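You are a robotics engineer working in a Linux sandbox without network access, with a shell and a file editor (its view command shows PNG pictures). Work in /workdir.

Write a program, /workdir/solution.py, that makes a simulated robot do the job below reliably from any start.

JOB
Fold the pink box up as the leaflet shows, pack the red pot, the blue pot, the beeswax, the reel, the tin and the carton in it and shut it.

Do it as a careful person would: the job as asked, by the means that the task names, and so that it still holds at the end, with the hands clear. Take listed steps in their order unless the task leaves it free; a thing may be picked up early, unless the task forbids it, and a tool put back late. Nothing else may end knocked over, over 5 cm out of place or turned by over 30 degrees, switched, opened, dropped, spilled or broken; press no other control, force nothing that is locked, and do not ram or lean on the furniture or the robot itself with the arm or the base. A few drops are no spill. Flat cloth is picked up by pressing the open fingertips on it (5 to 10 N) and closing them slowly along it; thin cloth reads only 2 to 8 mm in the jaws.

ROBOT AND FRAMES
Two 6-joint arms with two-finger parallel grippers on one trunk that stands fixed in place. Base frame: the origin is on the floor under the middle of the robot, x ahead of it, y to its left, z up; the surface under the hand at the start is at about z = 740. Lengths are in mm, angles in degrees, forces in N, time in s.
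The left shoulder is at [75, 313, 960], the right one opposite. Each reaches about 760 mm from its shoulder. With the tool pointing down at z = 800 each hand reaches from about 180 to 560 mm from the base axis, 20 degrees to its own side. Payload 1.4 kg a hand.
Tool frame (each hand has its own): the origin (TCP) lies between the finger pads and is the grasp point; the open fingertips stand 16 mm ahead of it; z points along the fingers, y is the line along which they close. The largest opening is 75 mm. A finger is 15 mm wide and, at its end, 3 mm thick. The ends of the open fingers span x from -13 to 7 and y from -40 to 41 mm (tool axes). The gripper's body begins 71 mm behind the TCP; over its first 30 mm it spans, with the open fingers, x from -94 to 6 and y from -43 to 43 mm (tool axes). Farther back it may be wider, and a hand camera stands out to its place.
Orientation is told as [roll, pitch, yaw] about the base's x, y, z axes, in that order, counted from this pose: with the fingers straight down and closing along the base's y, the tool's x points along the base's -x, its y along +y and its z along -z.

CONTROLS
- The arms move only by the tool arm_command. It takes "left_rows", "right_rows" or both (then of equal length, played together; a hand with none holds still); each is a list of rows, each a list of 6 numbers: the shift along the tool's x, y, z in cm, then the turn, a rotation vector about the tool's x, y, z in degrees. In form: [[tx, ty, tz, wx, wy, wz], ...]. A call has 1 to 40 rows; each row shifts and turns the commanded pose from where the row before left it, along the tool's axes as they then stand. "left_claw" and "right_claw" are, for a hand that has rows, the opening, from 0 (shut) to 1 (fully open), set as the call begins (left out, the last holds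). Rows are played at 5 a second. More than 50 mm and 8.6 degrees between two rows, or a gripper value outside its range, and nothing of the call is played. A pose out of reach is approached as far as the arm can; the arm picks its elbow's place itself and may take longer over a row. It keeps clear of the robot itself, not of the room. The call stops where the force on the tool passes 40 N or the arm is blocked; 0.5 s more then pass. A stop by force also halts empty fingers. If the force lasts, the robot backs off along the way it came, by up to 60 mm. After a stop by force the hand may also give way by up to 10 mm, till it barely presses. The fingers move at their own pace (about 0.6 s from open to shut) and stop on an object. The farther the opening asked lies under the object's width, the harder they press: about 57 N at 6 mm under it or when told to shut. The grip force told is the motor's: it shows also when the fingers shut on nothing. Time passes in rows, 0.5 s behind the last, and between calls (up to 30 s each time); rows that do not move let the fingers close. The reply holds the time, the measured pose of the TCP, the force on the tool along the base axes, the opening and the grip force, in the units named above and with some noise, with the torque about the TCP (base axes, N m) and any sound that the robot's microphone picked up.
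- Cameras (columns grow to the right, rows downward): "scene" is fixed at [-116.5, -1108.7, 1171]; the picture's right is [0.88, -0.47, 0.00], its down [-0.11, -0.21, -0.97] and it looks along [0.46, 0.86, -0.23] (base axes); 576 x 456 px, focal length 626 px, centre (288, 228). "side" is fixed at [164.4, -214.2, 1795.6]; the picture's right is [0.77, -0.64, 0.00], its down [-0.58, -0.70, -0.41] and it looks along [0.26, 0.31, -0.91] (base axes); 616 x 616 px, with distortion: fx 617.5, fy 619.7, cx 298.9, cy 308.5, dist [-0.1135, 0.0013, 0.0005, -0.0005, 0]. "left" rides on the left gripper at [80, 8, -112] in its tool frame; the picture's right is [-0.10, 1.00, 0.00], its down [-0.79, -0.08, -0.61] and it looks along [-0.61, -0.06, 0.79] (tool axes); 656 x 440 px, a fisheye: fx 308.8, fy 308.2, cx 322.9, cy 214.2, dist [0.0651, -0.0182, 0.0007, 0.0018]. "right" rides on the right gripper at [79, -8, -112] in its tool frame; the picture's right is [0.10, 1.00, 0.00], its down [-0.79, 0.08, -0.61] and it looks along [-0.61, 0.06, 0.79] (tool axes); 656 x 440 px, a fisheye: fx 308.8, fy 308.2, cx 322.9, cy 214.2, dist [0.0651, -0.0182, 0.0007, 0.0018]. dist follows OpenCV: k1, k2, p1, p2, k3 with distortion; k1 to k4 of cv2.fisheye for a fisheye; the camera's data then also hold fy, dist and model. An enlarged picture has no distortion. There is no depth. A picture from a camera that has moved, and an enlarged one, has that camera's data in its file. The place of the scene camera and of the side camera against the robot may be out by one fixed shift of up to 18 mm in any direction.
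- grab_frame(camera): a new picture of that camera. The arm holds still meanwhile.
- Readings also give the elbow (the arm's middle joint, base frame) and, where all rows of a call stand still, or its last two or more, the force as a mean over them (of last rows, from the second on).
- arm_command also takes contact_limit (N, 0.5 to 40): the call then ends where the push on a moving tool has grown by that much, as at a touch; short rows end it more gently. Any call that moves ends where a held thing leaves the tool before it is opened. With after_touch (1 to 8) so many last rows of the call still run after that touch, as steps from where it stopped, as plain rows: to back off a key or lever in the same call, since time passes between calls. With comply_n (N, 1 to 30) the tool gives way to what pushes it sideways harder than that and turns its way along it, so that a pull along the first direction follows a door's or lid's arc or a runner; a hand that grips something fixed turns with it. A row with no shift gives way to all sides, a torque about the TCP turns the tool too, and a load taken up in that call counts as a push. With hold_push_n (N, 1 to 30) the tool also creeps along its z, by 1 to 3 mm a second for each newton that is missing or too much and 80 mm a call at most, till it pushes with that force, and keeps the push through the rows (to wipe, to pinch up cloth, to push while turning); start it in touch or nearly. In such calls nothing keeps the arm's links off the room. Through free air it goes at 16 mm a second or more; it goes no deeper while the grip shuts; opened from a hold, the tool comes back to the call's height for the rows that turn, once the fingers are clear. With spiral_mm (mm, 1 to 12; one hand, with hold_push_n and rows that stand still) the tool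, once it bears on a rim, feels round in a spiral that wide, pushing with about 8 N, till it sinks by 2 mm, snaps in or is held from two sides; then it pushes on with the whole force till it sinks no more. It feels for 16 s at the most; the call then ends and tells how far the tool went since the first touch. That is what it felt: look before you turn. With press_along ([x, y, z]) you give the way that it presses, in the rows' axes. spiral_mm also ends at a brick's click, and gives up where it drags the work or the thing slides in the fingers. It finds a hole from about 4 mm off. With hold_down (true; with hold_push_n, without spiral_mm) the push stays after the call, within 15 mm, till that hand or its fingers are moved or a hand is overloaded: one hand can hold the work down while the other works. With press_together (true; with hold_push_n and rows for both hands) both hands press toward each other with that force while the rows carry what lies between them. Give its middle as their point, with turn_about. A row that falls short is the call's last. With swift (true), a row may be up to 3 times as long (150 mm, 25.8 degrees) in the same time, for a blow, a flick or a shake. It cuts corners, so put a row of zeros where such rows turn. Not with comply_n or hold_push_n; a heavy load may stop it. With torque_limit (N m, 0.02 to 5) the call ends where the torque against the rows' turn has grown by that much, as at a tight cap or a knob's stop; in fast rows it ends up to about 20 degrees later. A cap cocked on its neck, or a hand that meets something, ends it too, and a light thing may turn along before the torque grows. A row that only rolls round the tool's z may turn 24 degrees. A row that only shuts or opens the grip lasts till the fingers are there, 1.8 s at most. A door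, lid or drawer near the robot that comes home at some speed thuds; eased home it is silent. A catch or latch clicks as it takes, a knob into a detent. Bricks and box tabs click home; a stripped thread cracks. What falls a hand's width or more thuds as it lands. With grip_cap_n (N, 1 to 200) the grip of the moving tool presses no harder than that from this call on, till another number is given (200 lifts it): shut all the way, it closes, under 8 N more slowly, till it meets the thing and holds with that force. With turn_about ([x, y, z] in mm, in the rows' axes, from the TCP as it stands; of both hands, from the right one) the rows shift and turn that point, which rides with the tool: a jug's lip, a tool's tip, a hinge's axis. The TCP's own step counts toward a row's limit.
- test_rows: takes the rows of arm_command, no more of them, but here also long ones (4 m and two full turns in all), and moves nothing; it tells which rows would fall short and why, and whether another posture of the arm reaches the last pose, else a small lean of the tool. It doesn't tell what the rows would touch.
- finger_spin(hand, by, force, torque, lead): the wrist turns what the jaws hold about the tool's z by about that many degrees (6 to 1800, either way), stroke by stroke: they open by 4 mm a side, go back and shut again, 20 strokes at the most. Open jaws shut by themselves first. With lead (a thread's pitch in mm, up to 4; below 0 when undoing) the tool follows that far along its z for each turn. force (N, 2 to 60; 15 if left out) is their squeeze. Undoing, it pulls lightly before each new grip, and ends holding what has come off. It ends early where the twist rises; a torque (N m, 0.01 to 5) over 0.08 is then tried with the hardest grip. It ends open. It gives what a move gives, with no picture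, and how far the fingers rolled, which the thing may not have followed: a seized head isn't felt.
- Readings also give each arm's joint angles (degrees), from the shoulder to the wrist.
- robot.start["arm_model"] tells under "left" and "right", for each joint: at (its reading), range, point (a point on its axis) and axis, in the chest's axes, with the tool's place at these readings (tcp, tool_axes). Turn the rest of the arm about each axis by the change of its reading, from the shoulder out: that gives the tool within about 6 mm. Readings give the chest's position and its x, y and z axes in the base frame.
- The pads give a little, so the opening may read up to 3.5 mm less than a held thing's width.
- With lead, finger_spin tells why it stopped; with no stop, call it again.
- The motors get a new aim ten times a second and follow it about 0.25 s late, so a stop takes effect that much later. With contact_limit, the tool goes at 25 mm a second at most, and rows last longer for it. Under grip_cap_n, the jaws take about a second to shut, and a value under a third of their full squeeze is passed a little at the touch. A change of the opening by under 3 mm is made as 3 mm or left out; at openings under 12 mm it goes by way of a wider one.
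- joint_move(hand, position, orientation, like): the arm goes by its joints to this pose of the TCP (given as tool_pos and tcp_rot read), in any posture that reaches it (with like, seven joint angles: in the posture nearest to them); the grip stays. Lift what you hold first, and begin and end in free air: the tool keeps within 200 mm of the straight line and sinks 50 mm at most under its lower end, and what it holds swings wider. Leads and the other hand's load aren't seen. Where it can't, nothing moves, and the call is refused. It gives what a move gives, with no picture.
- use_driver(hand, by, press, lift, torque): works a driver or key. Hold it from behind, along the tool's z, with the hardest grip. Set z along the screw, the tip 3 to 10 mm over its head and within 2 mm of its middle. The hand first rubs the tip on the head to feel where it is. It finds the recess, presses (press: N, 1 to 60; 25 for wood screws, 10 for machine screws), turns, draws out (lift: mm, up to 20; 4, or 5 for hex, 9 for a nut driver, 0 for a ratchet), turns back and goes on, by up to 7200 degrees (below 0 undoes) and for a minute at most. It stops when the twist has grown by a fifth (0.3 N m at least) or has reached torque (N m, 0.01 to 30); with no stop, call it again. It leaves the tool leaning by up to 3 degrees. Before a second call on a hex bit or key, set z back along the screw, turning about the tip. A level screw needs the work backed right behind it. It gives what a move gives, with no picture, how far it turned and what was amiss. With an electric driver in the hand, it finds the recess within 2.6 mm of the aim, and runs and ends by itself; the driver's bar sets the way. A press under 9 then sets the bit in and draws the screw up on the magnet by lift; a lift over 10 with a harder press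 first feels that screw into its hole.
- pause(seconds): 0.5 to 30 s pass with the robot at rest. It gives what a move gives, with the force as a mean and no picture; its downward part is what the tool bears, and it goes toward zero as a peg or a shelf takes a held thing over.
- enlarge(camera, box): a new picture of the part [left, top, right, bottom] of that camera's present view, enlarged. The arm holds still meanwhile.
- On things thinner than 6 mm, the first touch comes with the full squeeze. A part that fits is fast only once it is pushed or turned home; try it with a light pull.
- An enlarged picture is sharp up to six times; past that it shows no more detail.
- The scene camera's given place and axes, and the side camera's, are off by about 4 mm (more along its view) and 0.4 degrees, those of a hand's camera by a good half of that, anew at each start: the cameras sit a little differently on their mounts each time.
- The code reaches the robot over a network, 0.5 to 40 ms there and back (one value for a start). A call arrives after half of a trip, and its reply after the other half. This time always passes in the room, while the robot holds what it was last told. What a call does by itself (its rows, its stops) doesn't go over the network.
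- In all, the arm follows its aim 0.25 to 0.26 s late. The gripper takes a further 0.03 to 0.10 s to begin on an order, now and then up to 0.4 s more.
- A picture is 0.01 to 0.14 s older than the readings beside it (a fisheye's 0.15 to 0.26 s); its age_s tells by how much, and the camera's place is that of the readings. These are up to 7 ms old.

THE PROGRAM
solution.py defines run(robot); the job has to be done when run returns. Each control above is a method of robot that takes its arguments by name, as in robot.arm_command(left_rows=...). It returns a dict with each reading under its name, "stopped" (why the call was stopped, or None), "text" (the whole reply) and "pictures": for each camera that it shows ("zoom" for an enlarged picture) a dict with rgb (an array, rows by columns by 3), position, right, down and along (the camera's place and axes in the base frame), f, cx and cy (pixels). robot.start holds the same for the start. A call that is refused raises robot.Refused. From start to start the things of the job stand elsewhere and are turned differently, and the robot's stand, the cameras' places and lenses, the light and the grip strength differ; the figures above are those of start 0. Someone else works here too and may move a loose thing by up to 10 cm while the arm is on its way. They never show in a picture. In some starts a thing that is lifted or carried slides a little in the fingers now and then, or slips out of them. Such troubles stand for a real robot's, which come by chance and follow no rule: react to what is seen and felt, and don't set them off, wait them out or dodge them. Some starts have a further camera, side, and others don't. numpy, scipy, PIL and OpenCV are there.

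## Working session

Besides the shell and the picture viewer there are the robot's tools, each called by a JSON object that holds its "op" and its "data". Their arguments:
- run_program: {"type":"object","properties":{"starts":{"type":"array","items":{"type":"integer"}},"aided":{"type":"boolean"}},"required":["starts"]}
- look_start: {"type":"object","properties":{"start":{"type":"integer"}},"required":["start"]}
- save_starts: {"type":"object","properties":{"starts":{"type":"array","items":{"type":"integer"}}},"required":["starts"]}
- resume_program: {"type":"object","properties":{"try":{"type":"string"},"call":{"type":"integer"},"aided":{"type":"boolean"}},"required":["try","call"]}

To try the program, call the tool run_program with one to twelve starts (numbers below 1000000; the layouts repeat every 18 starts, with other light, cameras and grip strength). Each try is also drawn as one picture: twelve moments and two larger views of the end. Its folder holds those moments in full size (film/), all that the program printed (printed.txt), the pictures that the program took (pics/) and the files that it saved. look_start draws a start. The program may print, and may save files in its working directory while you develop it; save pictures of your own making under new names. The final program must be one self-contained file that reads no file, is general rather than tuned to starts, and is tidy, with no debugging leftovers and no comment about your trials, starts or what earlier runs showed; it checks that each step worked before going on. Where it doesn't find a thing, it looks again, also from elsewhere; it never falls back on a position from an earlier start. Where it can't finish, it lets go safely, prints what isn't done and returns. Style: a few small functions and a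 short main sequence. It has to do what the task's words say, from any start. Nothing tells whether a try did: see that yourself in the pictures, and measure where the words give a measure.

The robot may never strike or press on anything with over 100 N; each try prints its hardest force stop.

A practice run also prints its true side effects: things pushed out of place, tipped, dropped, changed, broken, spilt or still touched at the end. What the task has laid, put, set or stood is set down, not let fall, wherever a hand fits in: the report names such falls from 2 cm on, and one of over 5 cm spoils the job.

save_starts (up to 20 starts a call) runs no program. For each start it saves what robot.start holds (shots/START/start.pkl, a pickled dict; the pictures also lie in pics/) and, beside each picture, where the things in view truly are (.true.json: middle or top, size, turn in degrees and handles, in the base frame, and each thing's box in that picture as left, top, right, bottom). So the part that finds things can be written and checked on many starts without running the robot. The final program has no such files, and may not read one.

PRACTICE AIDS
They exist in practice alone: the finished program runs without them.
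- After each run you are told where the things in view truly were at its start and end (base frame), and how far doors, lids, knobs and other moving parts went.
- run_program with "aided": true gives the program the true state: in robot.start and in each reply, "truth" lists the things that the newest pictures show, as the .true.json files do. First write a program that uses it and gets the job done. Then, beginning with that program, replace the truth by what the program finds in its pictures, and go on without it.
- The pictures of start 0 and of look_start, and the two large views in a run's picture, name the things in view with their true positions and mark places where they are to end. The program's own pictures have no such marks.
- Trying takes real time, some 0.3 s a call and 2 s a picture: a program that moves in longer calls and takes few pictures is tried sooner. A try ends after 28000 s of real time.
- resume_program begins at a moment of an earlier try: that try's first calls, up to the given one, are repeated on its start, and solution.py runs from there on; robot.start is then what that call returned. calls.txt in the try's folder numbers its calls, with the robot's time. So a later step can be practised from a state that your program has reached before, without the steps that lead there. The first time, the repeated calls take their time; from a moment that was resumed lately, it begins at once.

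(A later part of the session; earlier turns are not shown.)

View /workdir/pics/m1.png

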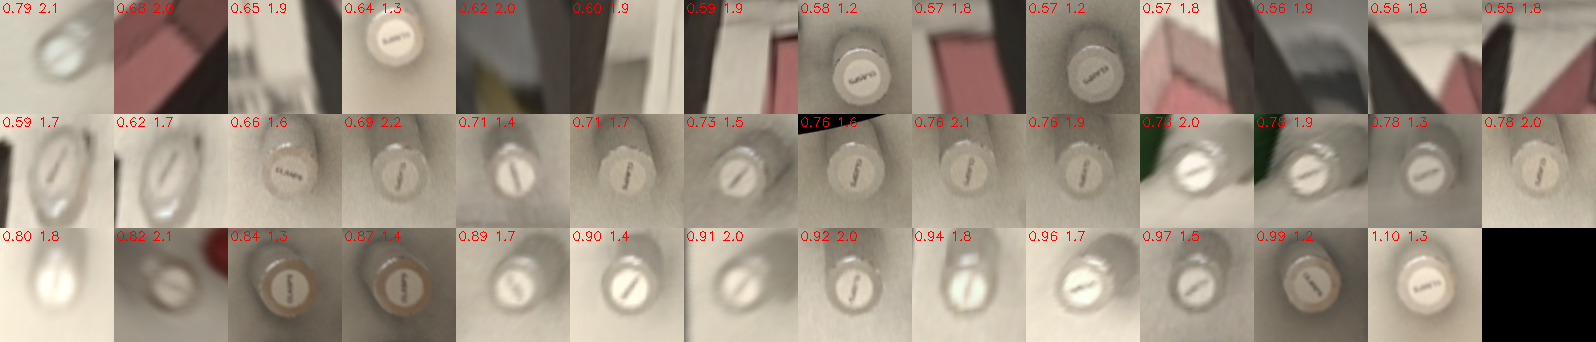

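```bash
cd /workdir; cat mk.sh; wc -l dev/*.py; cat dev/a_base.py dev/b_arm.py
```

```text
#!/bin/bash
# mk.sh [upto] [run checkpoint]
cd /workdir/dev; cat a_base.py b_arm.py c_box.py c2_find.py c5_fit.py d_dev.py c3_cal.py c4_goods.py d2_look.py f_sk.py g_lid.py h_pack.py z_main.py > ../solution.py
if [ -n "$2" ]; then F="('$2', '$3')"; else F=None; fi
printf "\n\nUPTO, FROM = '${1:-done}', $F\n" >> ../solution.py
[ -n "$4" ] && cat "$4" >> ../solution.py
python3 -m py_compile ../solution.py
   116 dev/a_base.py
   232 dev/b_arm.py
    79 dev/base.py
    31 dev/bot0.py
    31 dev/c2_find.py
    54 dev/c3_cal.py
   113 dev/c4_goods.py
    78 dev/c5_fit.py
   160 dev/c_box.py
    37 dev/cal1.py
    34 dev/cam.py
    13 dev/d2_look.py
   101 dev/d_dev.py
    48 dev/dry.py
    23 dev/e1.py
    24 dev/e2.py
    39 dev/e3.py
    60 dev/e4.py
    31 dev/e5.py
    81 dev/e6.py
     3 dev/e7.py
    33 dev/e8.py
   388 dev/f_sk.py
   298 dev/f_sk_old.py
   330 dev/f_sk_v2.py
    70 dev/fit0.py
   190 dev/g_lid.py
   265 dev/h_pack.py
    35 dev/off.py
    59 dev/z_main.py
  3056 total
import re
from itertools import islice, product

import numpy as np
import cv2
from scipy.optimize import least_squares
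from scipy.spatial.transform import Rotation as Rot

HANDS = ('left', 'right')
DOWN = np.diag([-1.0, 1.0, -1.0])
TABLE = 740.0
TIP = 16.0
U, V, UP = np.eye(3)


class Failed(Exception):
    pass


def rotv(v):
    return cv2.Rodrigues(np.radians(np.asarray(v, float)))[0]


def vec(R):
    return np.degrees(Rot.from_matrix(R).as_rotvec())


def unit(v):
    return np.asarray(v, float) / np.linalg.norm(v)


def pose(p, R=np.eye(3)):
    T = np.eye(4)
    T[:3, :3], T[:3, 3] = R, p
    return T


def inv(T):
    return pose(-T[:3, :3].T @ T[:3, 3], T[:3, :3].T)


def apply(T, X):
    return np.asarray(X, float) @ T[:3, :3].T + T[:3, 3]


def about(point, v):
    R = rotv(v)
    return pose(point - R @ point, R)


def flat_pose(x, y, yaw):
    return pose([x, y, TABLE], rotv([0, 0, yaw]))


def rpy(r, p, y):
    return Rot.from_euler('xyz', [r, p, y], degrees=True).as_matrix() @ DOWN


def blend(A, B, t):
    return pose(A[:3, 3] + t * (B[:3, 3] - A[:3, 3]), A[:3, :3] @ rotv(t * vec(A[:3, :3].T @ B[:3, :3])))


def gap(A, B):
    return np.linalg.norm(A[:3, 3] - B[:3, 3]), np.linalg.norm(vec(A[:3, :3].T @ B[:3, :3]))


def read_pose(r, h):
    return pose(r[h + '_tool_pos'], rpy(*r[h + '_tcp_rot']))


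def cam_pose(pic):
    return pose(pic['position'], Rot.from_matrix(np.array([pic['right'], pic['down'], pic['along']]).T).as_matrix())


def project(pic, c):
    """Pixels of points given in the camera's frame."""
    x, y, z = c[..., 0], c[..., 1], c[..., 2]
    k = pic.get('dist')
    if pic.get('model') == 'fisheye':
        r = np.hypot(x, y) + 1e-9
        t = np.arctan2(r, z)
        s = t * (1 + t**2 * (k[0] + t**2 * (k[1] + t**2 * (k[2] + t**2 * k[3])))) / r
    else:
        s = 1 / np.maximum(z, 1.0)
        if k is not None:
            r2 = np.minimum((x * x + y * y) * s * s, 1.5)
            s = s * (1 + r2 * (k[0] + r2 * k[1]))
    return np.stack([pic['f'] * x * s + pic['cx'], pic.get('fy', pic['f']) * y * s + pic['cy']], -1)


def tool_at(tip, line, up, camera):
    """The tool's pose from the place between its fingertips, its closing line, the way up its fingers and its camera's side."""
    z = -unit(up)
    y = unit(line - z * np.dot(line, z))
    y = y * np.sign(np.cross(y, z) @ camera)
    return pose(np.asarray(tip) - TIP * z, np.array([np.cross(y, z), y, z]).T)


def sin(a):
    return np.sin(np.radians(a))


def cos(a):
    return np.cos(np.radians(a))


def turned(a, b, angle):
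    return a * cos(angle) + b * sin(angle)


def heading(angle):
    return turned(U, V, angle)


def bearing(d):
    return np.degrees(np.arctan2(d[1], d[0]))


REAL = [0, 1, 3, 4, 5, 6]
LAG = np.array([0.15, 0.85, 0.55, 0.4, 0.42, 0.4])
STIFF = np.array([70, 70, 70, 11, 11, 10.0])
NO_PUSH = np.zeros(6)
PALE = np.array([1.06, 1, 0.91])


class Arm:
    """One arm: its chain of joints, its calibration and the command it follows."""

    def __init__(self, start, name):
        m, chest = start['arm_model'][name], np.array(start['chest position'])
        self.name = name
        self.q0 = np.array(m['at'])[REAL]
        self.lo, self.hi = np.array(m['range'])[REAL].T
        self.points = np.array(m['point'])[REAL] + chest
        self.axes = np.array([unit(a) for a in np.array(m['axis'])[REAL]])
        self.T0 = pose(np.array(m['tcp']) + chest, Rot.from_matrix(np.array(m['tool_axes']).T).as_matrix())
        self.offset, self.seat = np.zeros(6), np.eye(4)
        self.side = 1 if name == 'left' else -1
        self.mount = self.told_mount = inv(read_pose(start, name)) @ cam_pose(start['pictures'][name])
        self.read(start)
        self.resync()

    def chain(self, q):
        T, pts, axs = np.eye(4), np.empty((6, 3)), np.empty((6, 3))
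        for i, d in enumerate(q - self.q0):
            pts[i], axs[i] = apply(T, self.points[i]), T[:3, :3] @ self.axes[i]
            T = T @ about(self.points[i], self.axes[i] * d)
        return T @ self.T0, pts, axs

    def solve(self, T, q, margin=0.0):
        q = np.array(q, float)
        for _ in range(30):
            F, pts, axs = self.chain(q)
            e = np.r_[T[:3, 3] - F[:3, 3], 200 * cv2.Rodrigues(T[:3, :3] @ F[:3, :3].T)[0].ravel()]
            if np.linalg.norm(e) < 0.05:
                break
            J = np.vstack([np.cross(axs, F[:3, 3] - pts).T, 200 * axs.T])
            d = np.degrees(J.T @ np.linalg.solve(J @ J.T + 20 * np.eye(6), e))
            q = np.clip(q + d / max(1, np.abs(d).max() / 25), self.lo + margin, self.hi - margin)
        return q, np.linalg.norm(e)

    def sag(self, q):
        T, pts, axs = self.chain(q)
        lever = np.cross(apply(T, [-35, 0, -100]) - pts, [0, 0, -1])
        return (lever * axs).sum(1) * np.array([0, 0, 0, 0.006, 0.007, 0])

    def true(self, q):
        return self.seat @ self.chain(q + self.offset + self.sag(q))[0]

    def eye(self, q=None):
        return self.true(self.q if q is None else q) @ self.mount

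    def joints(self, T, seed, margin=3.0):
        q, err = self.solve(inv(self.seat) @ T, seed + self.offset, margin)
        return q - self.offset - self.sag(q), err

    def posture(self, T, margin=3.0):
        """Joint angles for a pose, however far off it is, or None."""
        out = T[:2, 3] - self.points[0][:2]
        for roll in (0, 75, -75):
            q, err = self.joints(T, np.array([np.degrees(np.arctan2(out[1], out[0])), 45, 85, 50, 90, roll]), margin)
            if err < 1:
                return q

    def eased(self, T):
        """The pose, leaned about the fingertips toward the arm's foot by as little as brings it within reach."""
        tip = apply(T, TIP * UP)
        for lean in range(0, 13, 2):
            leaned = about(tip, lean * unit(np.cross(UP, self.points[0] - tip))) @ T
            if self.posture(leaned) is not None:
                if lean: print('   eased', self.name, lean, T[:3, 3].round())
                return leaned
        raise Failed(f'the {self.name} hand does not reach {T[:3, 3].round()}')

    def read(self, r):
        self.q = self.solve(read_pose(r, self.name), np.array(r[self.name + '_joint angles'])[REAL], -5)[0]
        self.force = np.array(r.get(self.name + '_mean force', r[self.name + '_wrist_force']))
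        self.opening = r[self.name + '_opening']

    def resync(self):
        self.aim, self.lead, self.push, self.adrift = self.q.copy(), np.zeros(6), NO_PUSH, True

    def give(self, q):
        """Degrees that the joints give per newton at the fingertips."""
        T, pts, axs = self.chain(q)
        return np.degrees(np.hstack([np.cross(axs, apply(T, [0, 0, TIP]) - pts), axs]) / 1000 / STIFF[:, None])

    def command(self, aim, lead, push):
        return self.chain(aim + lead + self.give(aim) @ push)[0]

    def bearable(self, q, push):
        """The push, lessened so that the command stays near enough to the tool not to count as blocked."""
        far = gap(self.command(q, 0, push), self.chain(q)[0])[0] if push.any() else 0
        return push * min(1, 86 / (far + 1e-6))

    @property
    def load(self):
        """The force that the fingertips exert, from how far the joints are held back."""
        G, w = self.give(self.q), 1 / (LAG + 0.2)
        return np.linalg.lstsq(G[:, :3] * w[:, None], (self.aim + G @ self.push - self.q) * w, rcond=None)[0]

    @property
    def now(self):
        return self.true(self.q)

    @property
    def goal(self):
        return self.true(self.aim)

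    def rows(self, path):
        """Rows that lead through the joint path, ahead of it by the joints' friction."""
        rows, states, aim, lead = [], [], self.aim, self.lead
        last = self.command(aim, lead, self.push)
        for q, push in path:
            lead = np.clip(lead + 3 * (q - aim), -LAG, LAG)
            aim, T = q, self.command(q, lead, push)
            D, last = inv(last) @ T, T
            rows.append([float(x) for x in np.r_[D[:3, 3] / 10, vec(D[:3, :3])]])
            states.append((aim, lead, push))
        return rows, states


class Bot:
    def __init__(self, robot):
        self.robot, self.reply, self.held, self.box, self.clicks = robot, robot.start, None, None, 0
        self.arms, self.hands = {h: Arm(robot.start, h) for h in HANDS}, HANDS
        self.casts = {h: [] for h in HANDS}

    def take(self, reply):
        self.reply = reply
        self.clicks += reply.get('heard', '').count('click')
        for a in self.arms.values():
            a.read(reply)

    def plan(self, ways, step, turn):
        paths = {h: [(self.arms[h].aim, self.arms[h].push)] for h in ways}
        for i in range(max(map(len, ways.values()))):
            legs, n = {}, 1
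            for h, way in ways.items():
                w, (q, push) = way[min(i, len(way) - 1)], paths[h][-1]
                B, end = w if isinstance(w, tuple) else (w, NO_PUSH)
                B = B if self.arms[h].joints(B, q)[1] < 3 else self.arms[h].eased(B)
                legs[h] = self.arms[h].true(q), B, push, np.r_[end, NO_PUSH][:6]
                d, a = gap(*legs[h][:2])
                n = max(n, int(np.ceil(max(d / step, a / turn, np.linalg.norm(end[:3] - push[:3]) / 1.5) - 0.05)))
            for h, (A, B, push, end) in legs.items():
                for t in np.arange(1, n + 1) / n:
                    q, err = self.arms[h].joints(blend(A, B, t), paths[h][-1][0])
                    paths[h].append((q, self.arms[h].bearable(q, push + t * (end - push))))
                if err > 3:
                    raise Failed(f'the {h} hand does not reach {B[:3, 3].round()} ({err:.0f}, {q.round()})')
        return {h: p[1:] for h, p in paths.items()}

    def split(self, paths):
        """The joint paths, with more steps where one would be too long for a row."""
        while True:
            rows = np.array([self.arms[h].rows(p)[0] for h, p in paths.items()])
            parts = np.ceil((np.linalg.norm(rows.reshape(len(rows), -1, 2, 3), axis=3) / [4.9, 8.4]).max((0, 2)) + 1e-6).astype(int)
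            if parts.max() == 1:
                return paths
            paths = {h: [(a[0] + (b[0] - a[0]) * t, a[1] + (b[1] - a[1]) * t)
                         for a, b, n in zip([(self.arms[h].aim, self.arms[h].push)] + p, p, parts) for t in np.arange(1, n + 1) / n]
                     for h, p in paths.items()}

    def play(self, paths, hold=0, **options):
        """Play joint paths; False if force or reach stopped them. A stop slackens both arms, so a hand that holds the box presses anew."""
        paths = {h: p + p[-1:] * hold for h, p in paths.items()}
        while all(paths.values()):
            paths = self.split(paths)
            made = {h: self.arms[h].rows(p[:40]) for h, p in paths.items()}
            r = self.robot.arm_command(**{h + '_rows': rows for h, (rows, _) in made.items()}, **options)
            self.take(r)
            stop, short = r['stopped'] or '', [k for k in r if 'out of reach' in k]
            for h, arm in self.arms.items():
                if stop or any(k.startswith(h) for k in short):
                    arm.resync()
                elif h in made:
                    arm.aim, arm.lead, arm.push = made[h][1][-1]
            if stop or short: print('   stop:', stop[:70], [(k, r[k]) for k in short])
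            if stop and self.held and self.held[0] not in paths:
                self.go(**{self.held[0]: (self.arms[self.held[0]].now, self.held[1])})
            slip = re.search(r'row (\d+).*left the tool', stop)
            if (stop or short) and not slip:
                return False
            paths = {h: p[int(slip[1]) if slip else 40:] for h, p in paths.items()}
        return True

    def go(self, step=36, turn=6, **kw):
        ways = {h: kw.pop(h) for h in HANDS if h in kw}
        ways = {h: w if isinstance(w, list) else [w] for h, w in ways.items()}
        return self.play(self.plan(ways, step, turn), **kw)

    def swing(self, **kw):
        """Through free air, by the joints."""
        ends = {h: self.arms[h].posture(self.arms[h].eased(kw.pop(h))) for h in HANDS if h in kw}
        n = 1
        while True:
            paths = {h: list(np.linspace(self.arms[h].aim, q, n + 1)) for h, q in ends.items()}
            poses = [[self.arms[h].chain(q)[0] for q in p] for h, p in paths.items()]
            worst = max(max(d / 36, a / 6) for p in poses for d, a in map(gap, p, p[1:]))
            if worst <= 1:
                return self.play({h: [(q, NO_PUSH) for q in p[1:]] for h, p in paths.items()}, **kw)
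            n = max(n + 1, int(n * worst))

    def anchor(self, h):
        """In free air, make the robot's own command the one that is known here."""
        arm = self.arms[h]
        if arm.adrift:
            T = arm.chain(arm.aim)[0]
            turn = Rot.from_matrix(T[:3, :3] @ DOWN).as_euler('xyz', degrees=True)
            try:
                self.take(self.robot.joint_move(hand=h, position=T[:3, 3].tolist(), orientation=turn.tolist()))
            except self.robot.Refused:
                return
            arm.lead, arm.push, arm.adrift = np.zeros(6), NO_PUSH, False

    def picture(self, h):
        self.take(self.robot.pause(seconds=0.5))
        self.last = self.robot.grab_frame(camera=h)
        return self.balanced(h, self.last['pictures'][h])

    def balanced(self, h, pic):
        """The picture without its camera's colour cast, which shows on the pale table and walls."""
        pale = pic['rgb'][::4, ::4].reshape(-1, 3) + 1.0
        pale = pale[(pale.mean(1) > 90) & (pale.max(1) < 250) & ~pink(pale)]
        if len(pale) > 1500:
            self.casts[h].append(np.median(pale / pale[:, 1:2], 0))
        return {**pic, 'rgb': np.uint8(np.clip(pic['rgb'] * PALE / np.median(self.casts[h] or [PALE], 0), 0, 255))}
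```

```bash
cd /workdir; cat dev/c4_goods.py; cat ev2.py; cat ev.py
```

```text
class Good:
    """A thing to pack: half its length and width, its height, its colour, its place in the box and where it lies."""

    def __init__(self, name, half, height, colour, place):
        self.name, self.half, self.height, self.colour, self.place = name, np.array(half, float), height, colour, place
        self.round, self.spot, self.yaw = half[0] == half[1], None, 0.0

    def beyond(self, d, yaw):
        """How far the offsets d from its middle lie outside its footprint."""
        if self.round:
            return np.linalg.norm(d, axis=-1) - self.half[0]
        return (np.abs(d @ rotv([0, 0, yaw])[:2, :2]) - self.half).max(-1)

    def hull(self, margin=0.0):
        rim = np.array([heading(a)[:2] for a in range(0, 360, 20)])
        rim *= self.half + margin if self.round else 1 / np.abs(rim / (self.half + margin)).max(1)[:, None]
        return np.array([(*p, TABLE + z) for p in self.spot + rim @ rotv([0, 0, self.yaw])[:2, :2].T for z in (9 - margin, self.height + margin)])


def goods():
    return [Good('red pot', (19, 19), 22, (0.84, -0.41, -0.43), (32, 52)),
            Good('blue pot', (19, 19), 22, (-0.36, -0.11, 0.47), (-30, 52)),
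            Good('beeswax', (18.7, 18.7), 18, (0.38, 0.1, -0.48), (-32, 11)),
            Good('reel', (23, 23), 20, (0.03, -0.25, 0.22), (24, 9)),
            Good('tin', (17.5, 17.5), 19, None, (37, -32)),
            Good('carton', (25, 17), 21, (-0.11, 0.32, -0.21), (-24, -28))]


def chroma(rgb):
    mean = rgb.mean(-1, keepdims=True)
    return (rgb - mean) / (mean + 12)


def tint(rgb, colour):
    c, k = chroma(rgb), np.array(colour, np.float32)
    along = c @ k / (k @ k)
    across = np.linalg.norm(c - along[..., None] * k, axis=-1) / np.linalg.norm(k)
    return np.clip(2.2 * (along - across) - 0.6, 0, 1)


def mean_over(image, weights):
    return cv2.filter2D(image, -1, (weights / np.abs(weights).sum()).astype(np.float32), borderType=cv2.BORDER_CONSTANT)


def rim_score(rgb, d, cell, radii):
    """How well the picture's edges run along circles of these radii."""
    r = np.linalg.norm(d, axis=2)
    slope = np.gradient(cv2.GaussianBlur(np.log(rgb.mean(2) + 10), (0, 0), 1.2 / cell), cell)
    slope, out = slope[0] + 1j * slope[1], (d[..., 0] + 1j * d[..., 1]) / (r + 1e-9)
    line, rims = slope**2 / (np.abs(slope)**2 + 0.006**2), np.any([np.abs(r - radius) < 1.3 for radius in radii], 0)
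    return mean_over(line.real, rims * (out**2).real) + mean_over(line.imag, rims * (out**2).imag)


def tin_score(top, foot, d, cell):
    """The tin has no colour, a pale label and round edges."""
    r, light = np.linalg.norm(d, axis=2), np.log(top.mean(2) + 10)
    other = np.max([tint(top, goods()[3].colour), np.linalg.norm(chroma(top), axis=2) > 0.45, top.max(2) < 50], 0).astype(np.float32)
    dull = np.clip(mean_over(light, np.abs(r - 21) < 7) - mean_over(light, np.abs(r - 8.5) < 3), -0.06, 0.3)
    return 0.6 * rim_score(top, d, cell, (12.7, 17.5)) + 0.2 * rim_score(foot, d, cell, [17.5]) - 2 * dull - 4 * mean_over(other, r < 18)


def slant(C, X):
    """How much further the camera is from these points than above them."""
    return np.linalg.norm(X - C[:3, 3], axis=-1) / (C[2, 3] - X[..., 2])


def likeness(good, pic, C, centre, half, cell, floor):
    """Places round centre, how much the picture looks like the thing standing at each, and its turn there."""
    n = int(39 / cell)
    (X, top), (_, foot) = (overhead(pic, C, centre, half + n * cell, cell, floor + z) for z in (good.height, 2))
    d = cell * (np.indices((2 * n + 1, 2 * n + 1)).transpose(1, 2, 0) - n)
    r, yaws = np.linalg.norm(d, axis=2), np.arange(0, 180, 180 if good.round else 6)
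    if good.name == 'tin':
        scores = [tin_score(top, foot, d, cell)]
    elif good.name == 'reel':
        scores = [mean_over(tint(top, good.colour), r < 12) - 1.6 * mean_over(tint(top, good.colour), np.abs(r - 18) < 4)]
    else:
        face = tint(top, good.colour)
        solid = np.minimum(face, tint(foot, good.colour))
        face, label = (face, 0.4 * mean_over(face, r < 11)) if good.round else ((face + solid) / 2, 0.2)
        scores = [mean_over(face, np.abs(out + 2.7) < 2.3) - mean_over(solid, np.abs(out - 3.5) < 2.5) - label for out in (good.beyond(d, a) for a in yaws)]
    sure = (slant(C, X) < 2.2) & (np.hypot(X[..., 0], np.abs(X[..., 1]) - 300) < 815)
    return [a[n:-n, n:-n] for a in (X, np.max(scores, 0) * sure, yaws[np.argmax(scores, 0)])]


def spot_good(bot, good, views, centre, half, cell, floor=0.0):
    """Note where the views show the thing, trusting the steeper ones more; False if they don't."""
    finds = []
    for pic, C in views:
        X, score, yaw = likeness(good, pic, C, centre, half, cell, TABLE + floor)
        for g in bot.goods:
            if g is not good and g.spot is not None and good.name == 'tin':
                score[np.linalg.norm(X[..., :2] - g.spot, axis=2) < 22] = 0
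        i = np.unravel_index(score.argmax(), score.shape)
        print(f'   {good.name} {score[i]:.2f}', X[i][:2], yaw[i], 'was', good.spot, true_spot(bot, good)) if len(views) == 1 or score[i] > 0.38 else 0
        if score[i] > (0.38 if good.colour else 0.5):
            finds.append((score[i] - 0.25 * slant(C, X[i]), X[i][:2], float(yaw[i])))
    if finds:
        _, good.spot, good.yaw = max(finds, key=lambda find: find[0])
    return bool(finds)


def bare_table(bot, pic, C, cell=4):
    """Places on the table and the room round each that the picture shows to be free of all but the things to pack."""
    X, rgb = overhead(pic, C, (450, 0), 460, cell)
    slope = np.hypot(*np.gradient(cv2.GaussianBlur(np.log(rgb.mean(2) + 10), (0, 0), 0.8), cell))
    bare = (slope < 0.008) & (rgb.mean(2) > 70) & (np.linalg.norm(chroma(rgb), axis=2) < 0.3)
    for g in bot.goods:
        if g.spot is not None:
            bare |= np.linalg.norm(X[..., :2] - g.spot - 0.04 * (g.spot - C[:2, 3]), axis=2) < g.half[0] + 20
    return X[::3, ::3, :2].reshape(-1, 2), cell * cv2.distanceTransform(bare.astype(np.uint8), cv2.DIST_L2, 5)[::3, ::3].ravel()
exec(open('/workdir/dev/off.py').read())
S=pickle.load(open('/tmp/set.pkl','rb')); g=goods()[4]; TP=[];FP=[]
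for s in S:
    t=s['spots'].get('tin')
    if s['tag']=='item' and (s['name']!='tin' or t is None or t[2]): continue
    X,sc,_=likeness(g,s['pic'],s['C'],*(((470,0),520,2.5) if s['tag']=='survey' else (t[0][:2],130,1.5)),TABLE); X=X[...,:2]
    for n,o in s['spots'].items():
        if n!='tin': sc=sc*(np.linalg.norm(X-o[0][:2],axis=2)>22)
    far=np.linalg.norm(X-t[0][:2],axis=2)>14 if t else np.ones(sc.shape,bool)
    for L,m in ((FP,far),(TP,~far)):
        i=np.unravel_index((sc*m).argmax(),sc.shape)
        if (sc*m)[i]>0.2: L.append(((sc*m)[i],s,X[i]))
FP.sort(key=lambda r:-r[0]); TP.sort(key=lambda r:r[0])
rows=[]
for L in (FP[:14],TP[:14],TP[14::5][:14]):
    ims=[]
    for sc,s,x in L:
        im=np.uint8(overhead(s['pic'],s['C'],x,34,0.6,TABLE+19)[1])[:114,:114].copy(); cv2.putText(im,f"{sc:.2f} {slant(s['C'],np.r_[x,759]):.1f}",(2,12),0,.42,(255,0,0),1); ims.append(im)
    rows.append(np.hstack(ims+[ims[0]*0]*(14-len(ims))))
cv2.imwrite('/workdir/pics/m1.png',np.vstack(rows)[...,::-1])
print(np.round([r[0] for r in FP[:20]],2),np.round([r[0] for r in TP[:20]],2),len(TP))
exec(open('/workdir/dev/off.py').read())
S=pickle.load(open('/tmp/set.pkl','rb'))
for g in goods():
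    if len(sys.argv)>1 and g.name not in sys.argv[1:]: continue
    R=[];F=[];V=[]
    for s in S:
        t=s['spots'].get(g.name)
        if s['tag']=='item':
            if s['name']!=g.name or t is None or t[2]: continue
            X,sc,yaw=likeness(g,s['pic'],s['C'],t[0][:2],130,1.5,TABLE+3*(t[0][2]>TABLE+g.height/2+1.9))
        else: X,sc,yaw=likeness(g,s["pic"],s["C"],(470,0),520,2.5,TABLE)
        X=X[...,:2]
        far=np.linalg.norm(X-t[0][:2],axis=2)>40 if t else np.ones(sc.shape,bool)
        if g.name=='tin':
            for n,o in s['spots'].items():
                if n!='tin': sc=sc*(np.linalg.norm(X-o[0][:2],axis=2)>22)
        i=np.unravel_index((sc*far).argmax(),sc.shape)
        if t or sc[i]>0: F.append((round(sc[i],2),s['id'],rnd(X[i]),t is not None))
        if t:
            i=np.unravel_index((sc*~far).argmax(),sc.shape)
            r=(round(sc[i],2),s['id'],round(np.linalg.norm(X[i]-t[0][:2]),1),0 if g.round else round(abs((yaw[i]-t[1]+90)%180-90)))
            (R if s['tag']=='item' else V).append(r)
    f=lambda L:' '.join(':'.join(str(x) for x in r) for r in L).replace('start','')
    print(g.name,len(R),'\n  low',f(sorted(R)[:5]),'\n  err',f(sorted([r for r in R if r[0]>.35],key=lambda r:-r[2]-r[3]/3)[:4]),'\n  survey err',f(sorted([r for r in V if r[0]>.38],key=lambda r:-r[2]-r[3]/3)[:3]),'\n  false',f(sorted(F)[::-1][:7 if g.name=='tin' else 3]))
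    if g.name=="tin": print("  item false",f(sorted([x for x in F if x[1] in {s["id"] for s in S if s["tag"]=="item"}])[::-1][:4]))
```

```bash
cd /workdir; cat dev/c_box.py dev/c2_find.py dev/c5_fit.py dev/c3_cal.py dev/d2_look.py
```

```text
CARD = 3.0


def mirrored(half):
    return half + [(-u, v) for u, v in half[::-1]]


def blank():
    """The blank's panels: parent, a point on the crease, its axis, the outline and the outline's creased sides."""
    panels = {
        'base': (None, (0, 0), (1, 0), mirrored([(76.5, 81.5), (76.5, -81.5)]), {0, 1, 2, 3}),
        'front': ('base', (0, -81.5), (-1, 0), mirrored([(78, -81.5), (78, -129.5)]), {1, 3}),
        'top': ('front', (0, -129.5), (-1, 0), mirrored([(73.4, -129.5), (73.4, -135.5)]), {1, 3}),
        'inner': ('top', (0, -135.5), (-1, 0), mirrored([(73.2, -135.5), (71, -182.7), (57.5, -182.7), (57.5, -185.7), (26, -185.7), (26, -182.7)]), {11}),
        'back': ('base', (0, 81.5), (1, 0), mirrored([(76.5, 129.5), (76.5, 81.5)]), {1, 3}),
        'lid': ('back', (0, 129.5), (1, 0), mirrored([(72.2, 283), (72.2, 129.5)]), {0, 1, 2, 3}),
        'flap': ('lid', (0, 283), (1, 0), mirrored([(55.7, 322.6), (67.5, 283)]), {1}),
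    }
    for s, n in ((1, '+'), (-1, '-')):
        for name, parent, point, axis, outline, creased in (
                ('side', 'base', (76.5, 0), (0, -s), [(76.5, 78.7), (124.3, 78.7), (124.3, -78.5), (76.5, -78.5)], {0, 2, 3}),
                ('fear', 'side' + n, (0, -78.5), (-1, 0), [(79.7, -78.5), (122.7, -78.5), (122.7, -118.7), (112.8, -138), (79.7, -138)], {0}),
                ('bear', 'side' + n, (0, 78.7), (1, 0), [(79.7, 78.7), (122.7, 78.7), (122.7, 113.6), (112.6, 134), (79.7, 134)], {0}),
                ('wing', 'lid', (72.2, 0), (0, -s), [(72.2, 276), (112.2, 261), (112.2, 180.4), (106.4, 168), (98, 155), (89.6, 144), (83, 139), (72.2, 136.7)], {7})):
            panels[name + n] = (parent, (s * point[0], point[1]), axis, [(s * u, v) for u, v in outline], creased)
    return panels


PANELS = blank()
NAMES = list(PANELS)
SLOTS = [[(s * 23.8, -72.9), (s * 60.3, -72.9), (s * 60.3, -77.5), (s * 23.8, -77.5)] for s in (1, -1)]


def panel_poses(angles):
    """Where each panel is; 'roll' is shared by the two creases round the front wall's top."""
    out, angles = {'base': np.eye(4)}, dict(angles, top=angles.get('roll', 0) / 2, inner=angles.get('roll', 0) / 2)
    for n, (parent, point, axis, _, _) in PANELS.items():
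        if parent:
            out[n] = out[parent] @ about(np.array([*point, CARD / 2]), np.array([*axis, 0]) * angles.get(n, 0.0))
    return out


def cut_edges(spacing=4.0):
    """Points on the cut edges of the flat blank, with outward normals and their panel's number."""
    out = []
    shapes = [(i, p[3], p[4], 1) for i, p in enumerate(PANELS.values())] + [(0, s, (), -1) for s in SLOTS]
    for i, outline, creased, sign in shapes:
        P = np.array(outline, float)
        sign *= np.sign(cv2.contourArea(P.astype(np.float32), True))
        for j, (a, b) in enumerate(zip(P, np.roll(P, -1, 0))):
            length = np.linalg.norm(b - a)
            if j not in creased and length > 4:
                t, k = (b - a) / length, max(1, int((length - 2) / spacing))
                out += [[*(a + t * (1 + (m + 0.5) / k * (length - 2))), sign * t[1], -sign * t[0], i] for m in range(k)]
    out = np.array(out)
    zero = np.zeros((len(out), 1))
    return np.hstack([out[:, :2], zero]), np.hstack([out[:, 2:4], zero]), out[:, 4].astype(int)


EDGE_P, EDGE_N, EDGE_PANEL = cut_edges()


def inside(outline, P):
    A = np.array(outline, float)
    B = np.roll(A, -1, 0)
    x, y = P[:, :1], P[:, 1:2]
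    cross = ((A[:, 1] > y) != (B[:, 1] > y)) & (x < A[:, 0] + (y - A[:, 1]) * (B[:, 0] - A[:, 0]) / (B[:, 1] - A[:, 1] + 1e-9))
    return cross.sum(1) % 2 == 1


class View:
    """A picture made ready for finding the border of pink card."""

    def __init__(self, pic):
        self.pic = pic
        f = pic['rgb'].astype(np.float32)
        self.pink = np.dstack([f[..., 0] + f[..., 2] - 2 * f[..., 1], f.mean(2)])
        self.smooth = cv2.GaussianBlur(f, (0, 0), 1.5)
        dark = ((self.smooth.max(2) < 75) & (np.ptp(self.smooth, axis=2) < 22)).astype(np.uint8)
        self.dark = cv2.dilate(cv2.morphologyEx(dark, cv2.MORPH_OPEN, np.ones((9, 9), np.uint8)), np.ones((9, 9), np.uint8))

    def hide(self, points):
        """Disregard what a thing with these corners, in the camera's frame, covers."""
        cv2.fillConvexPoly(self.dark, cv2.convexHull(np.int32(np.clip(project(self.pic, points), -3000, 3000))), 1)

    def border(self, q, n, reach):
        s = np.arange(-reach - 3, reach + 3.01, 0.5)
        g = (q[:, None] + n[:, None] * s[None, :, None] - 0.5).astype(np.float32)
        m, light = cv2.remap(self.pink, g[..., 0], g[..., 1], cv2.INTER_LINEAR).transpose(2, 0, 1)
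        d = np.zeros_like(m)
        d[:, 2:-2] = m[:, :-4] + m[:, 1:-3] - m[:, 3:-1] - m[:, 4:]
        score = d * (np.roll(m / (light + 8), 5, 1) > 0.2) * np.exp(-0.5 * (s / reach) ** 2)
        i, k = np.arange(len(q)), score[:, 6:-6].argmax(1) + 6
        w = np.maximum(np.stack([d[i, k + j] for j in range(-3, 4)], 1) - 0.3 * d[i, k][:, None], 0)
        found = q + n * (s[k] + 0.5 * (w @ np.arange(-3, 4)) / (w.sum(1) + 1e-6))[:, None]
        ok = (score[i, k] > 0.45 * np.maximum(m[i, k - 5], 15)) & self.free(found)
        return found, ok

    def free(self, q):
        H, W = self.dark.shape
        ok = (q[:, 0] > 4) & (q[:, 0] < W - 4) & (q[:, 1] > 4) & (q[:, 1] < H - 4)
        ok[ok] = self.dark[q[ok, 1].astype(int), q[ok, 0].astype(int)] == 0
        return ok

    def match(self, C, angles, reach):
        """Edge points of the model (C: the camera in the box's frame) paired with pixels."""
        poses = panel_poses(angles)
        T = np.array([poses[n] for n in NAMES])
        eye = np.array([apply(inv(t), C[:3, 3]) for t in T])
        P = EDGE_P + np.outer(eye[EDGE_PANEL, 2] > CARD / 2, [0, 0, CARD])
        X, N = place(T, P, EDGE_PANEL), np.einsum('nij,nj->ni', T[EDGE_PANEL, :3, :3], EDGE_N)
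        sight = eye[EDGE_PANEL] - P
        seen = np.abs(sight[:, 2]) > 0.1 * np.linalg.norm(sight, axis=1)
        for i, n in enumerate(NAMES):
            L = apply(inv(T[i]), X)
            t = (CARD / 2 - L[:, 2]) / (eye[i, 2] - L[:, 2])
            seen &= ~((t > 0) & (t < 1) & (EDGE_PANEL != i) & inside(PANELS[n][3], L + t[:, None] * (eye[i] - L)))
        K = inv(C)
        q = project(self.pic, apply(K, X))
        seen &= self.free(q) & (apply(K, X)[:, 2] > 10)
        k = np.flatnonzero(seen)
        if not len(k):
            return P[k], k, q[k], q[k], k
        t = project(self.pic, apply(K, X[k] + np.cross(N[k], T[EDGE_PANEL[k], :3, 2]))) - q[k]
        n = t[:, ::-1] * [-1, 1] / np.linalg.norm(t, axis=1)[:, None]
        n *= np.sign(((project(self.pic, apply(K, X[k] + N[k])) - q[k]) * n).sum(1))[:, None]
        found, ok = self.border(q[k], n, reach)
        return P[k][ok], EDGE_PANEL[k][ok], found[ok], n[ok], EDGE_PANEL[k]

    def misfit(self, C, T, matched):
        P, panel, found, n, _ = matched
        return ((project(self.pic, apply(inv(C), place(T, P, panel))) - found) * n).sum(1)


def place(T, P, panel):
    return np.einsum('nij,nj->ni', T[panel, :3, :3], P) + T[panel, :3, 3]


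def stack(angles):
    poses = panel_poses(angles)
    return np.array([poses[n] for n in NAMES])


def nudge(x):
    return pose(x[:3], rotv(x[3:6]))


def fit_flat(view, C):
    """From a rough pose of the camera against the flat blank: the fine one, its weight and how many edge points bear it out."""
    T = stack({})
    for reach in (40, 30, 20, 12, 8, 5, 3, 3):
        m = view.match(C, {}, reach)
        s = least_squares(lambda x: np.r_[view.misfit(C @ nudge(x), T, m), x / [6, 6, 6, 4, 4, 4] * reach / 8],
                          np.zeros(6), loss='cauchy', f_scale=max(0.5, reach / 6), max_nfev=12)
        C = C @ nudge(s.x)
    good = int((np.abs(s.fun[:-6]) < 1).sum())
    spread = 9 * np.linalg.inv(s.jac.T @ s.jac) + np.diag([0.5, 0.5, 0.5, 0.15, 0.15, 0.15]) ** 2
    return C, np.linalg.inv(np.linalg.cholesky(spread)), good * (good > 0.6 * len(m[4]))


def overhead(pic, C, centre, half, cell, z=TABLE):
    """A square of the level z as the camera at C shows it, seen from above, and where the picture covers it."""
    s = np.arange(-half, half + cell / 2, cell)
    X = np.dstack([*np.meshgrid(centre[0] + s, centre[1] + s, indexing='ij'), np.full((len(s), len(s)), z)])
    c = apply(inv(C), X)
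    q = (project(pic, c) - 0.5).astype(np.float32)
    rgb = cv2.remap(pic['rgb'], q[..., 0], q[..., 1], cv2.INTER_LINEAR).astype(np.float32)
    return X, rgb * (c[..., 2:] > 0)


def pink(rgb):
    r, g, b = np.moveaxis(rgb, -1, 0)
    return (r + b - 2 * g > 0.25 * (rgb.mean(-1) + 8)) & (r > b + 10)


def blank_guesses(pic, C, cell=6):
    """The likeliest poses of the flat blank, one for each way round."""
    X, rgb = overhead(pic, C, (380, 0), 660, cell)
    evidence = np.where(pink(rgb), 1, -1.0 * (rgb.max(2) > 75)).astype(np.float32)
    n, found = 340 // cell, []
    for yaw in range(0, 360, 6):
        shape = np.zeros((2 * n + 1, 2 * n + 1), np.float32)
        for panel in PANELS.values():
            cv2.fillPoly(shape, [np.round((np.array(panel[3]) @ rotv([0, 0, yaw])[:2, :2].T)[:, ::-1] / cell + n).astype(np.int32)], 1)
        score = cv2.filter2D(evidence, -1, shape, borderType=cv2.BORDER_CONSTANT)
        found.append((score.max(), yaw, X.reshape(-1, 3)[score.argmax()]))
    best = max(found, key=lambda f: f[0])
    other = max((f for f in found if cos(f[1] - best[1]) < 0), key=lambda f: f[0])
    return [flat_pose(*f[2][:2], f[1]) for f in (best, other)]


SPANS = {'side': (-2, 110), 'fear': (-70, 130), 'bear': (-70, 130), 'wing': (-2, 125), 'flap': (-2, 110),
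         'front': (-2, 100), 'roll': (-2, 185), 'back': (-2, 95), 'lid': (-10, 100)}


def rings(spacing=14):
    """The panels' outlines in short steps: each step's ends, its outward normal, whether it is a crease, and its panel's number."""
    out = []
    for i, (_, _, _, corners, creased) in enumerate(PANELS.values()):
        P = np.c_[corners, np.zeros(len(corners))]
        sign = np.sign(cv2.contourArea(np.float32(corners), True))
        for j, (a, b) in enumerate(zip(P, np.roll(P, -1, 0))):
            steps = np.linspace(a, b, 2 + int(np.linalg.norm(b - a) / spacing))
            out += [(p, q, sign * np.cross(unit(b - a), UP), j in creased, i) for p, q in zip(steps, steps[1:])]
    return map(np.array, zip(*out))


RING_A, RING_B, RING_N, RING_CREASE, RING_PANEL = rings()
MIDDLES = np.array([RING_A[RING_PANEL == i].mean(0) for i in range(len(NAMES))])


def render(pic, C, angles):
    """Where the camera at C, in the box's frame, would see pink; the card's cut edges aren't pink."""
    T, image = stack(angles), np.zeros(pic['rgb'].shape[:2], np.uint8)
    middles = place(T, MIDDLES, np.arange(len(T)))
    eyes = np.einsum('nji,nj->ni', T[:, :3, :3], C[:3, 3] - T[:, :3, 3])
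    corners = np.stack([place(inv(C) @ T, P, RING_PANEL) for P in (RING_A, RING_A + CARD * UP, RING_B + CARD * UP, RING_B)], 1)
    quads = np.int32(8 * np.clip(project(pic, corners) - 0.5, -3000, 3000))
    facing = ((eyes[RING_PANEL] - RING_A) * RING_N).sum(1) > 0
    for i in np.lexsort((-np.linalg.norm(middles - C[:3, 3], axis=1), middles[:, 2] > 6)):
        mine = RING_PANEL == i
        cv2.fillPoly(image, [quads[mine, int(eyes[i, 2] > CARD / 2)]], 1, shift=3)
        for value in (1, 0):
            cv2.fillPoly(image, list(quads[mine & facing & (RING_CREASE == value)]), value, shift=3)
    return image


def rough_fit(view, C, angles, groups):
    """The camera's pose against the box and the grouped angles that account best for the pink in the picture, and the share left wrong."""
    evidence = cv2.GaussianBlur((pink(view.pic['rgb'].astype(np.float32)) * 2 - np.float32(1)).astype(np.float32) * (1 - view.dark), (0, 0), 1.2)
    score = lambda state: float(np.vdot(evidence, render(view.pic, *state)))
    slide = lambda state, x: (pose([x[0], x[1], 0], rotv([0, 0, x[2]])) @ state[0], state[1])
    state = C, dict(angles)
    for steps in ((8, 4), (16, 4, 2, 1), (2, 1)):
        for group in groups:
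            state = scan(score, state, group, steps[-1] == 4)
        for step in steps:
            for _ in range(12):
                best = max([state] + [slide(state, s * x) for x in np.diag([step, step, step / 2]) for s in (1, -1)], key=score)
                if best is state:
                    break
                state = best
    drawn = evidence[render(view.pic, *state) > 0]
    return (*state, (np.sum(drawn < -0.5) + 500) / (np.sum(drawn > 0.5) + 500))


def scan(score, state, group, wide):
    """The best angles for one or two creases that hang together."""
    spans = [SPANS[n.strip('+-')] for n in group]
    bent = lambda values: (state[0], {**state[1], **dict(zip(group, values))})
    if wide and len(group) > 1:
        state = max([state, *map(bent, product(*(np.arange(*span, step) for span, step in zip(spans, (5, 12)))))], key=score)
    for name, span in zip(group, spans):
        state = max([state] + [(state[0], {**state[1], name: a}) for a in np.arange(*span, 3.0)], key=score)
    return state


def fine_fit(view, C, angles, names):
    """Refine the camera's pose and the named angles on the card's edges."""
    def state(x):
        return pose(x[:3], rotv([0, 0, x[5]])) @ C @ nudge([0, 0, 0, *x[3:5], x[6]]), {**angles, **{n: angles[n] + a for n, a in zip(names, x[7:])}}
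    x, doubt = np.zeros(7 + len(names)), np.array([3, 3, 0.4, 0.08, 0.08, 2, 0.08] + [4] * len(names))
    for reach in (8, 5, 3, 3):
        m = view.match(*state(x), reach)
        misfit = lambda x: np.r_[view.misfit(state(x)[0], stack(state(x)[1]), m), x / doubt * 0.5]
        x = least_squares(misfit, x, loss='cauchy', f_scale=max(0.7, reach / 5), max_nfev=8).x
    return state(x)


# For the left hand (the right one mirrors it): fingertips, yaw, and lean toward +x and +y.
SURVEYS = [((420, 170, 980), 0, (22, 0)), ((340, 200, 990), 0, (0, 0)), ((440, 290, 960), 10, (30, 0)), ((400, 110, 975), -20, (20, 0))]
SIGHTS = [((300, 130, 880), -30, (0, 0)), ((290, 110, 810), -100, (0, -20)), ((420, 130, 800), 0, (20, 0)),
          ((430, 110, 860), -70, (15, -15)), ((350, 170, 810), -50, (25, 15))]
# How far joints, camera mount and the arm's seat may be from what is told.
DOUBT = [0.6, 0.8, 0.8, 2.5, 1.5, 2.5, 2, 2, 2, 0.25, 0.25, 0.25, 10, 3, 3, 0.5, 0.8, 0.1]


def stand(bot, stance, shift=0.0, **options):
    (x, y, z), yaw, (ahead, aside) = stance
    ends = {}
    for h, arm in bot.arms.items():
        R = rotv([arm.side * aside, -ahead, 0]) @ rpy(0, 0, arm.side * yaw)
        ends[h] = pose([x, arm.side * y + shift, z] - TIP * R[:, 2], R)
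    bot.swing(**ends, hold=1, **options)
    for h in HANDS:
        bot.anchor(h)


def sight(bot, pictures=None):
    """What both hand cameras tell of their poses against the flat blank."""
    shots = []
    for h, arm in bot.arms.items():
        view, C = View(bot.balanced(h, pictures[h]) if pictures else bot.picture(h)), arm.eye()
        guesses = blank_guesses(view.pic, C) + [bot.box] * (bot.box is not None)
        K, weight, good = max((fit_flat(view, inv(B) @ C) for B in guesses), key=lambda fit: fit[2])
        keep(bot, 'cal', h, view.pic, K=K, weight=weight, good=good)
        if good > 80:
            shots.append((h, arm.q, K, weight))
            B = C @ inv(K)
            bot.box = flat_pose(B[0, 3], B[1, 3], bearing(B[:, 0]))
    return shots


def calibrate(bot, sets):
    """Fit both arms and the blank's pose in each set of shots; gives the worst shot's misfit."""
    def misfit(x):
        for arm, y in zip(bot.arms.values(), x[:36].reshape(2, 18)):
            arm.offset, arm.mount = y[:6], arm.told_mount @ nudge(y[6:12])
            arm.seat = pose(y[12:15]) @ about(arm.points[0], y[15:])
        out = [x[:36] / np.tile(DOUBT, 2)]
        for shots, y in zip(sets, x[36:].reshape(-1, 3)):
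            bot.box = flat_pose(*y)
            for h, q, K, weight in shots:
                D = inv(bot.box @ K) @ bot.arms[h].eye(q)
                out.append(weight @ np.r_[D[:3, 3], vec(D[:3, :3])])
        return np.concatenate(out)

    rough = [bot.arms[h].eye(q) @ inv(K) for h, q, K, _ in (shots[-1] for shots in sets)]
    fit = least_squares(misfit, np.r_[np.zeros(36), np.ravel([[*B[:2, 3], bearing(B[:, 0])] for B in rough])], x_scale='jac', max_nfev=8)
    bot.fit = fit
    return np.linalg.norm(misfit(fit.x)[36:].reshape(-1, 6), axis=1).max()


def true_spot(bot, good):
    for t in bot.last.get('truth', []):
        if t['name'] == good.name and hasattr(bot, 'delta'):
            return apply(bot.delta, t['centre']).round(1), t['yaw'], t.get('tilt')


def told(bot, names, wrong):
    b, a = truth(bot.last)[0], dict(bot.robot.seen)
    if 'top' in a and 'inner' in a:
        a['roll'] = a['top'] + a['inner']
    print('   look', keep.n, f"t={bot.reply['time_s']:.0f} wrong={wrong:.3f}", rnd([*bot.box[:2, 3], bearing(bot.box[:, 0])]), b and rnd(b), ' '.join(f'{n}={bot.angles[n]:.1f}/{a.get(n, np.nan):.0f}' for n in names))
```

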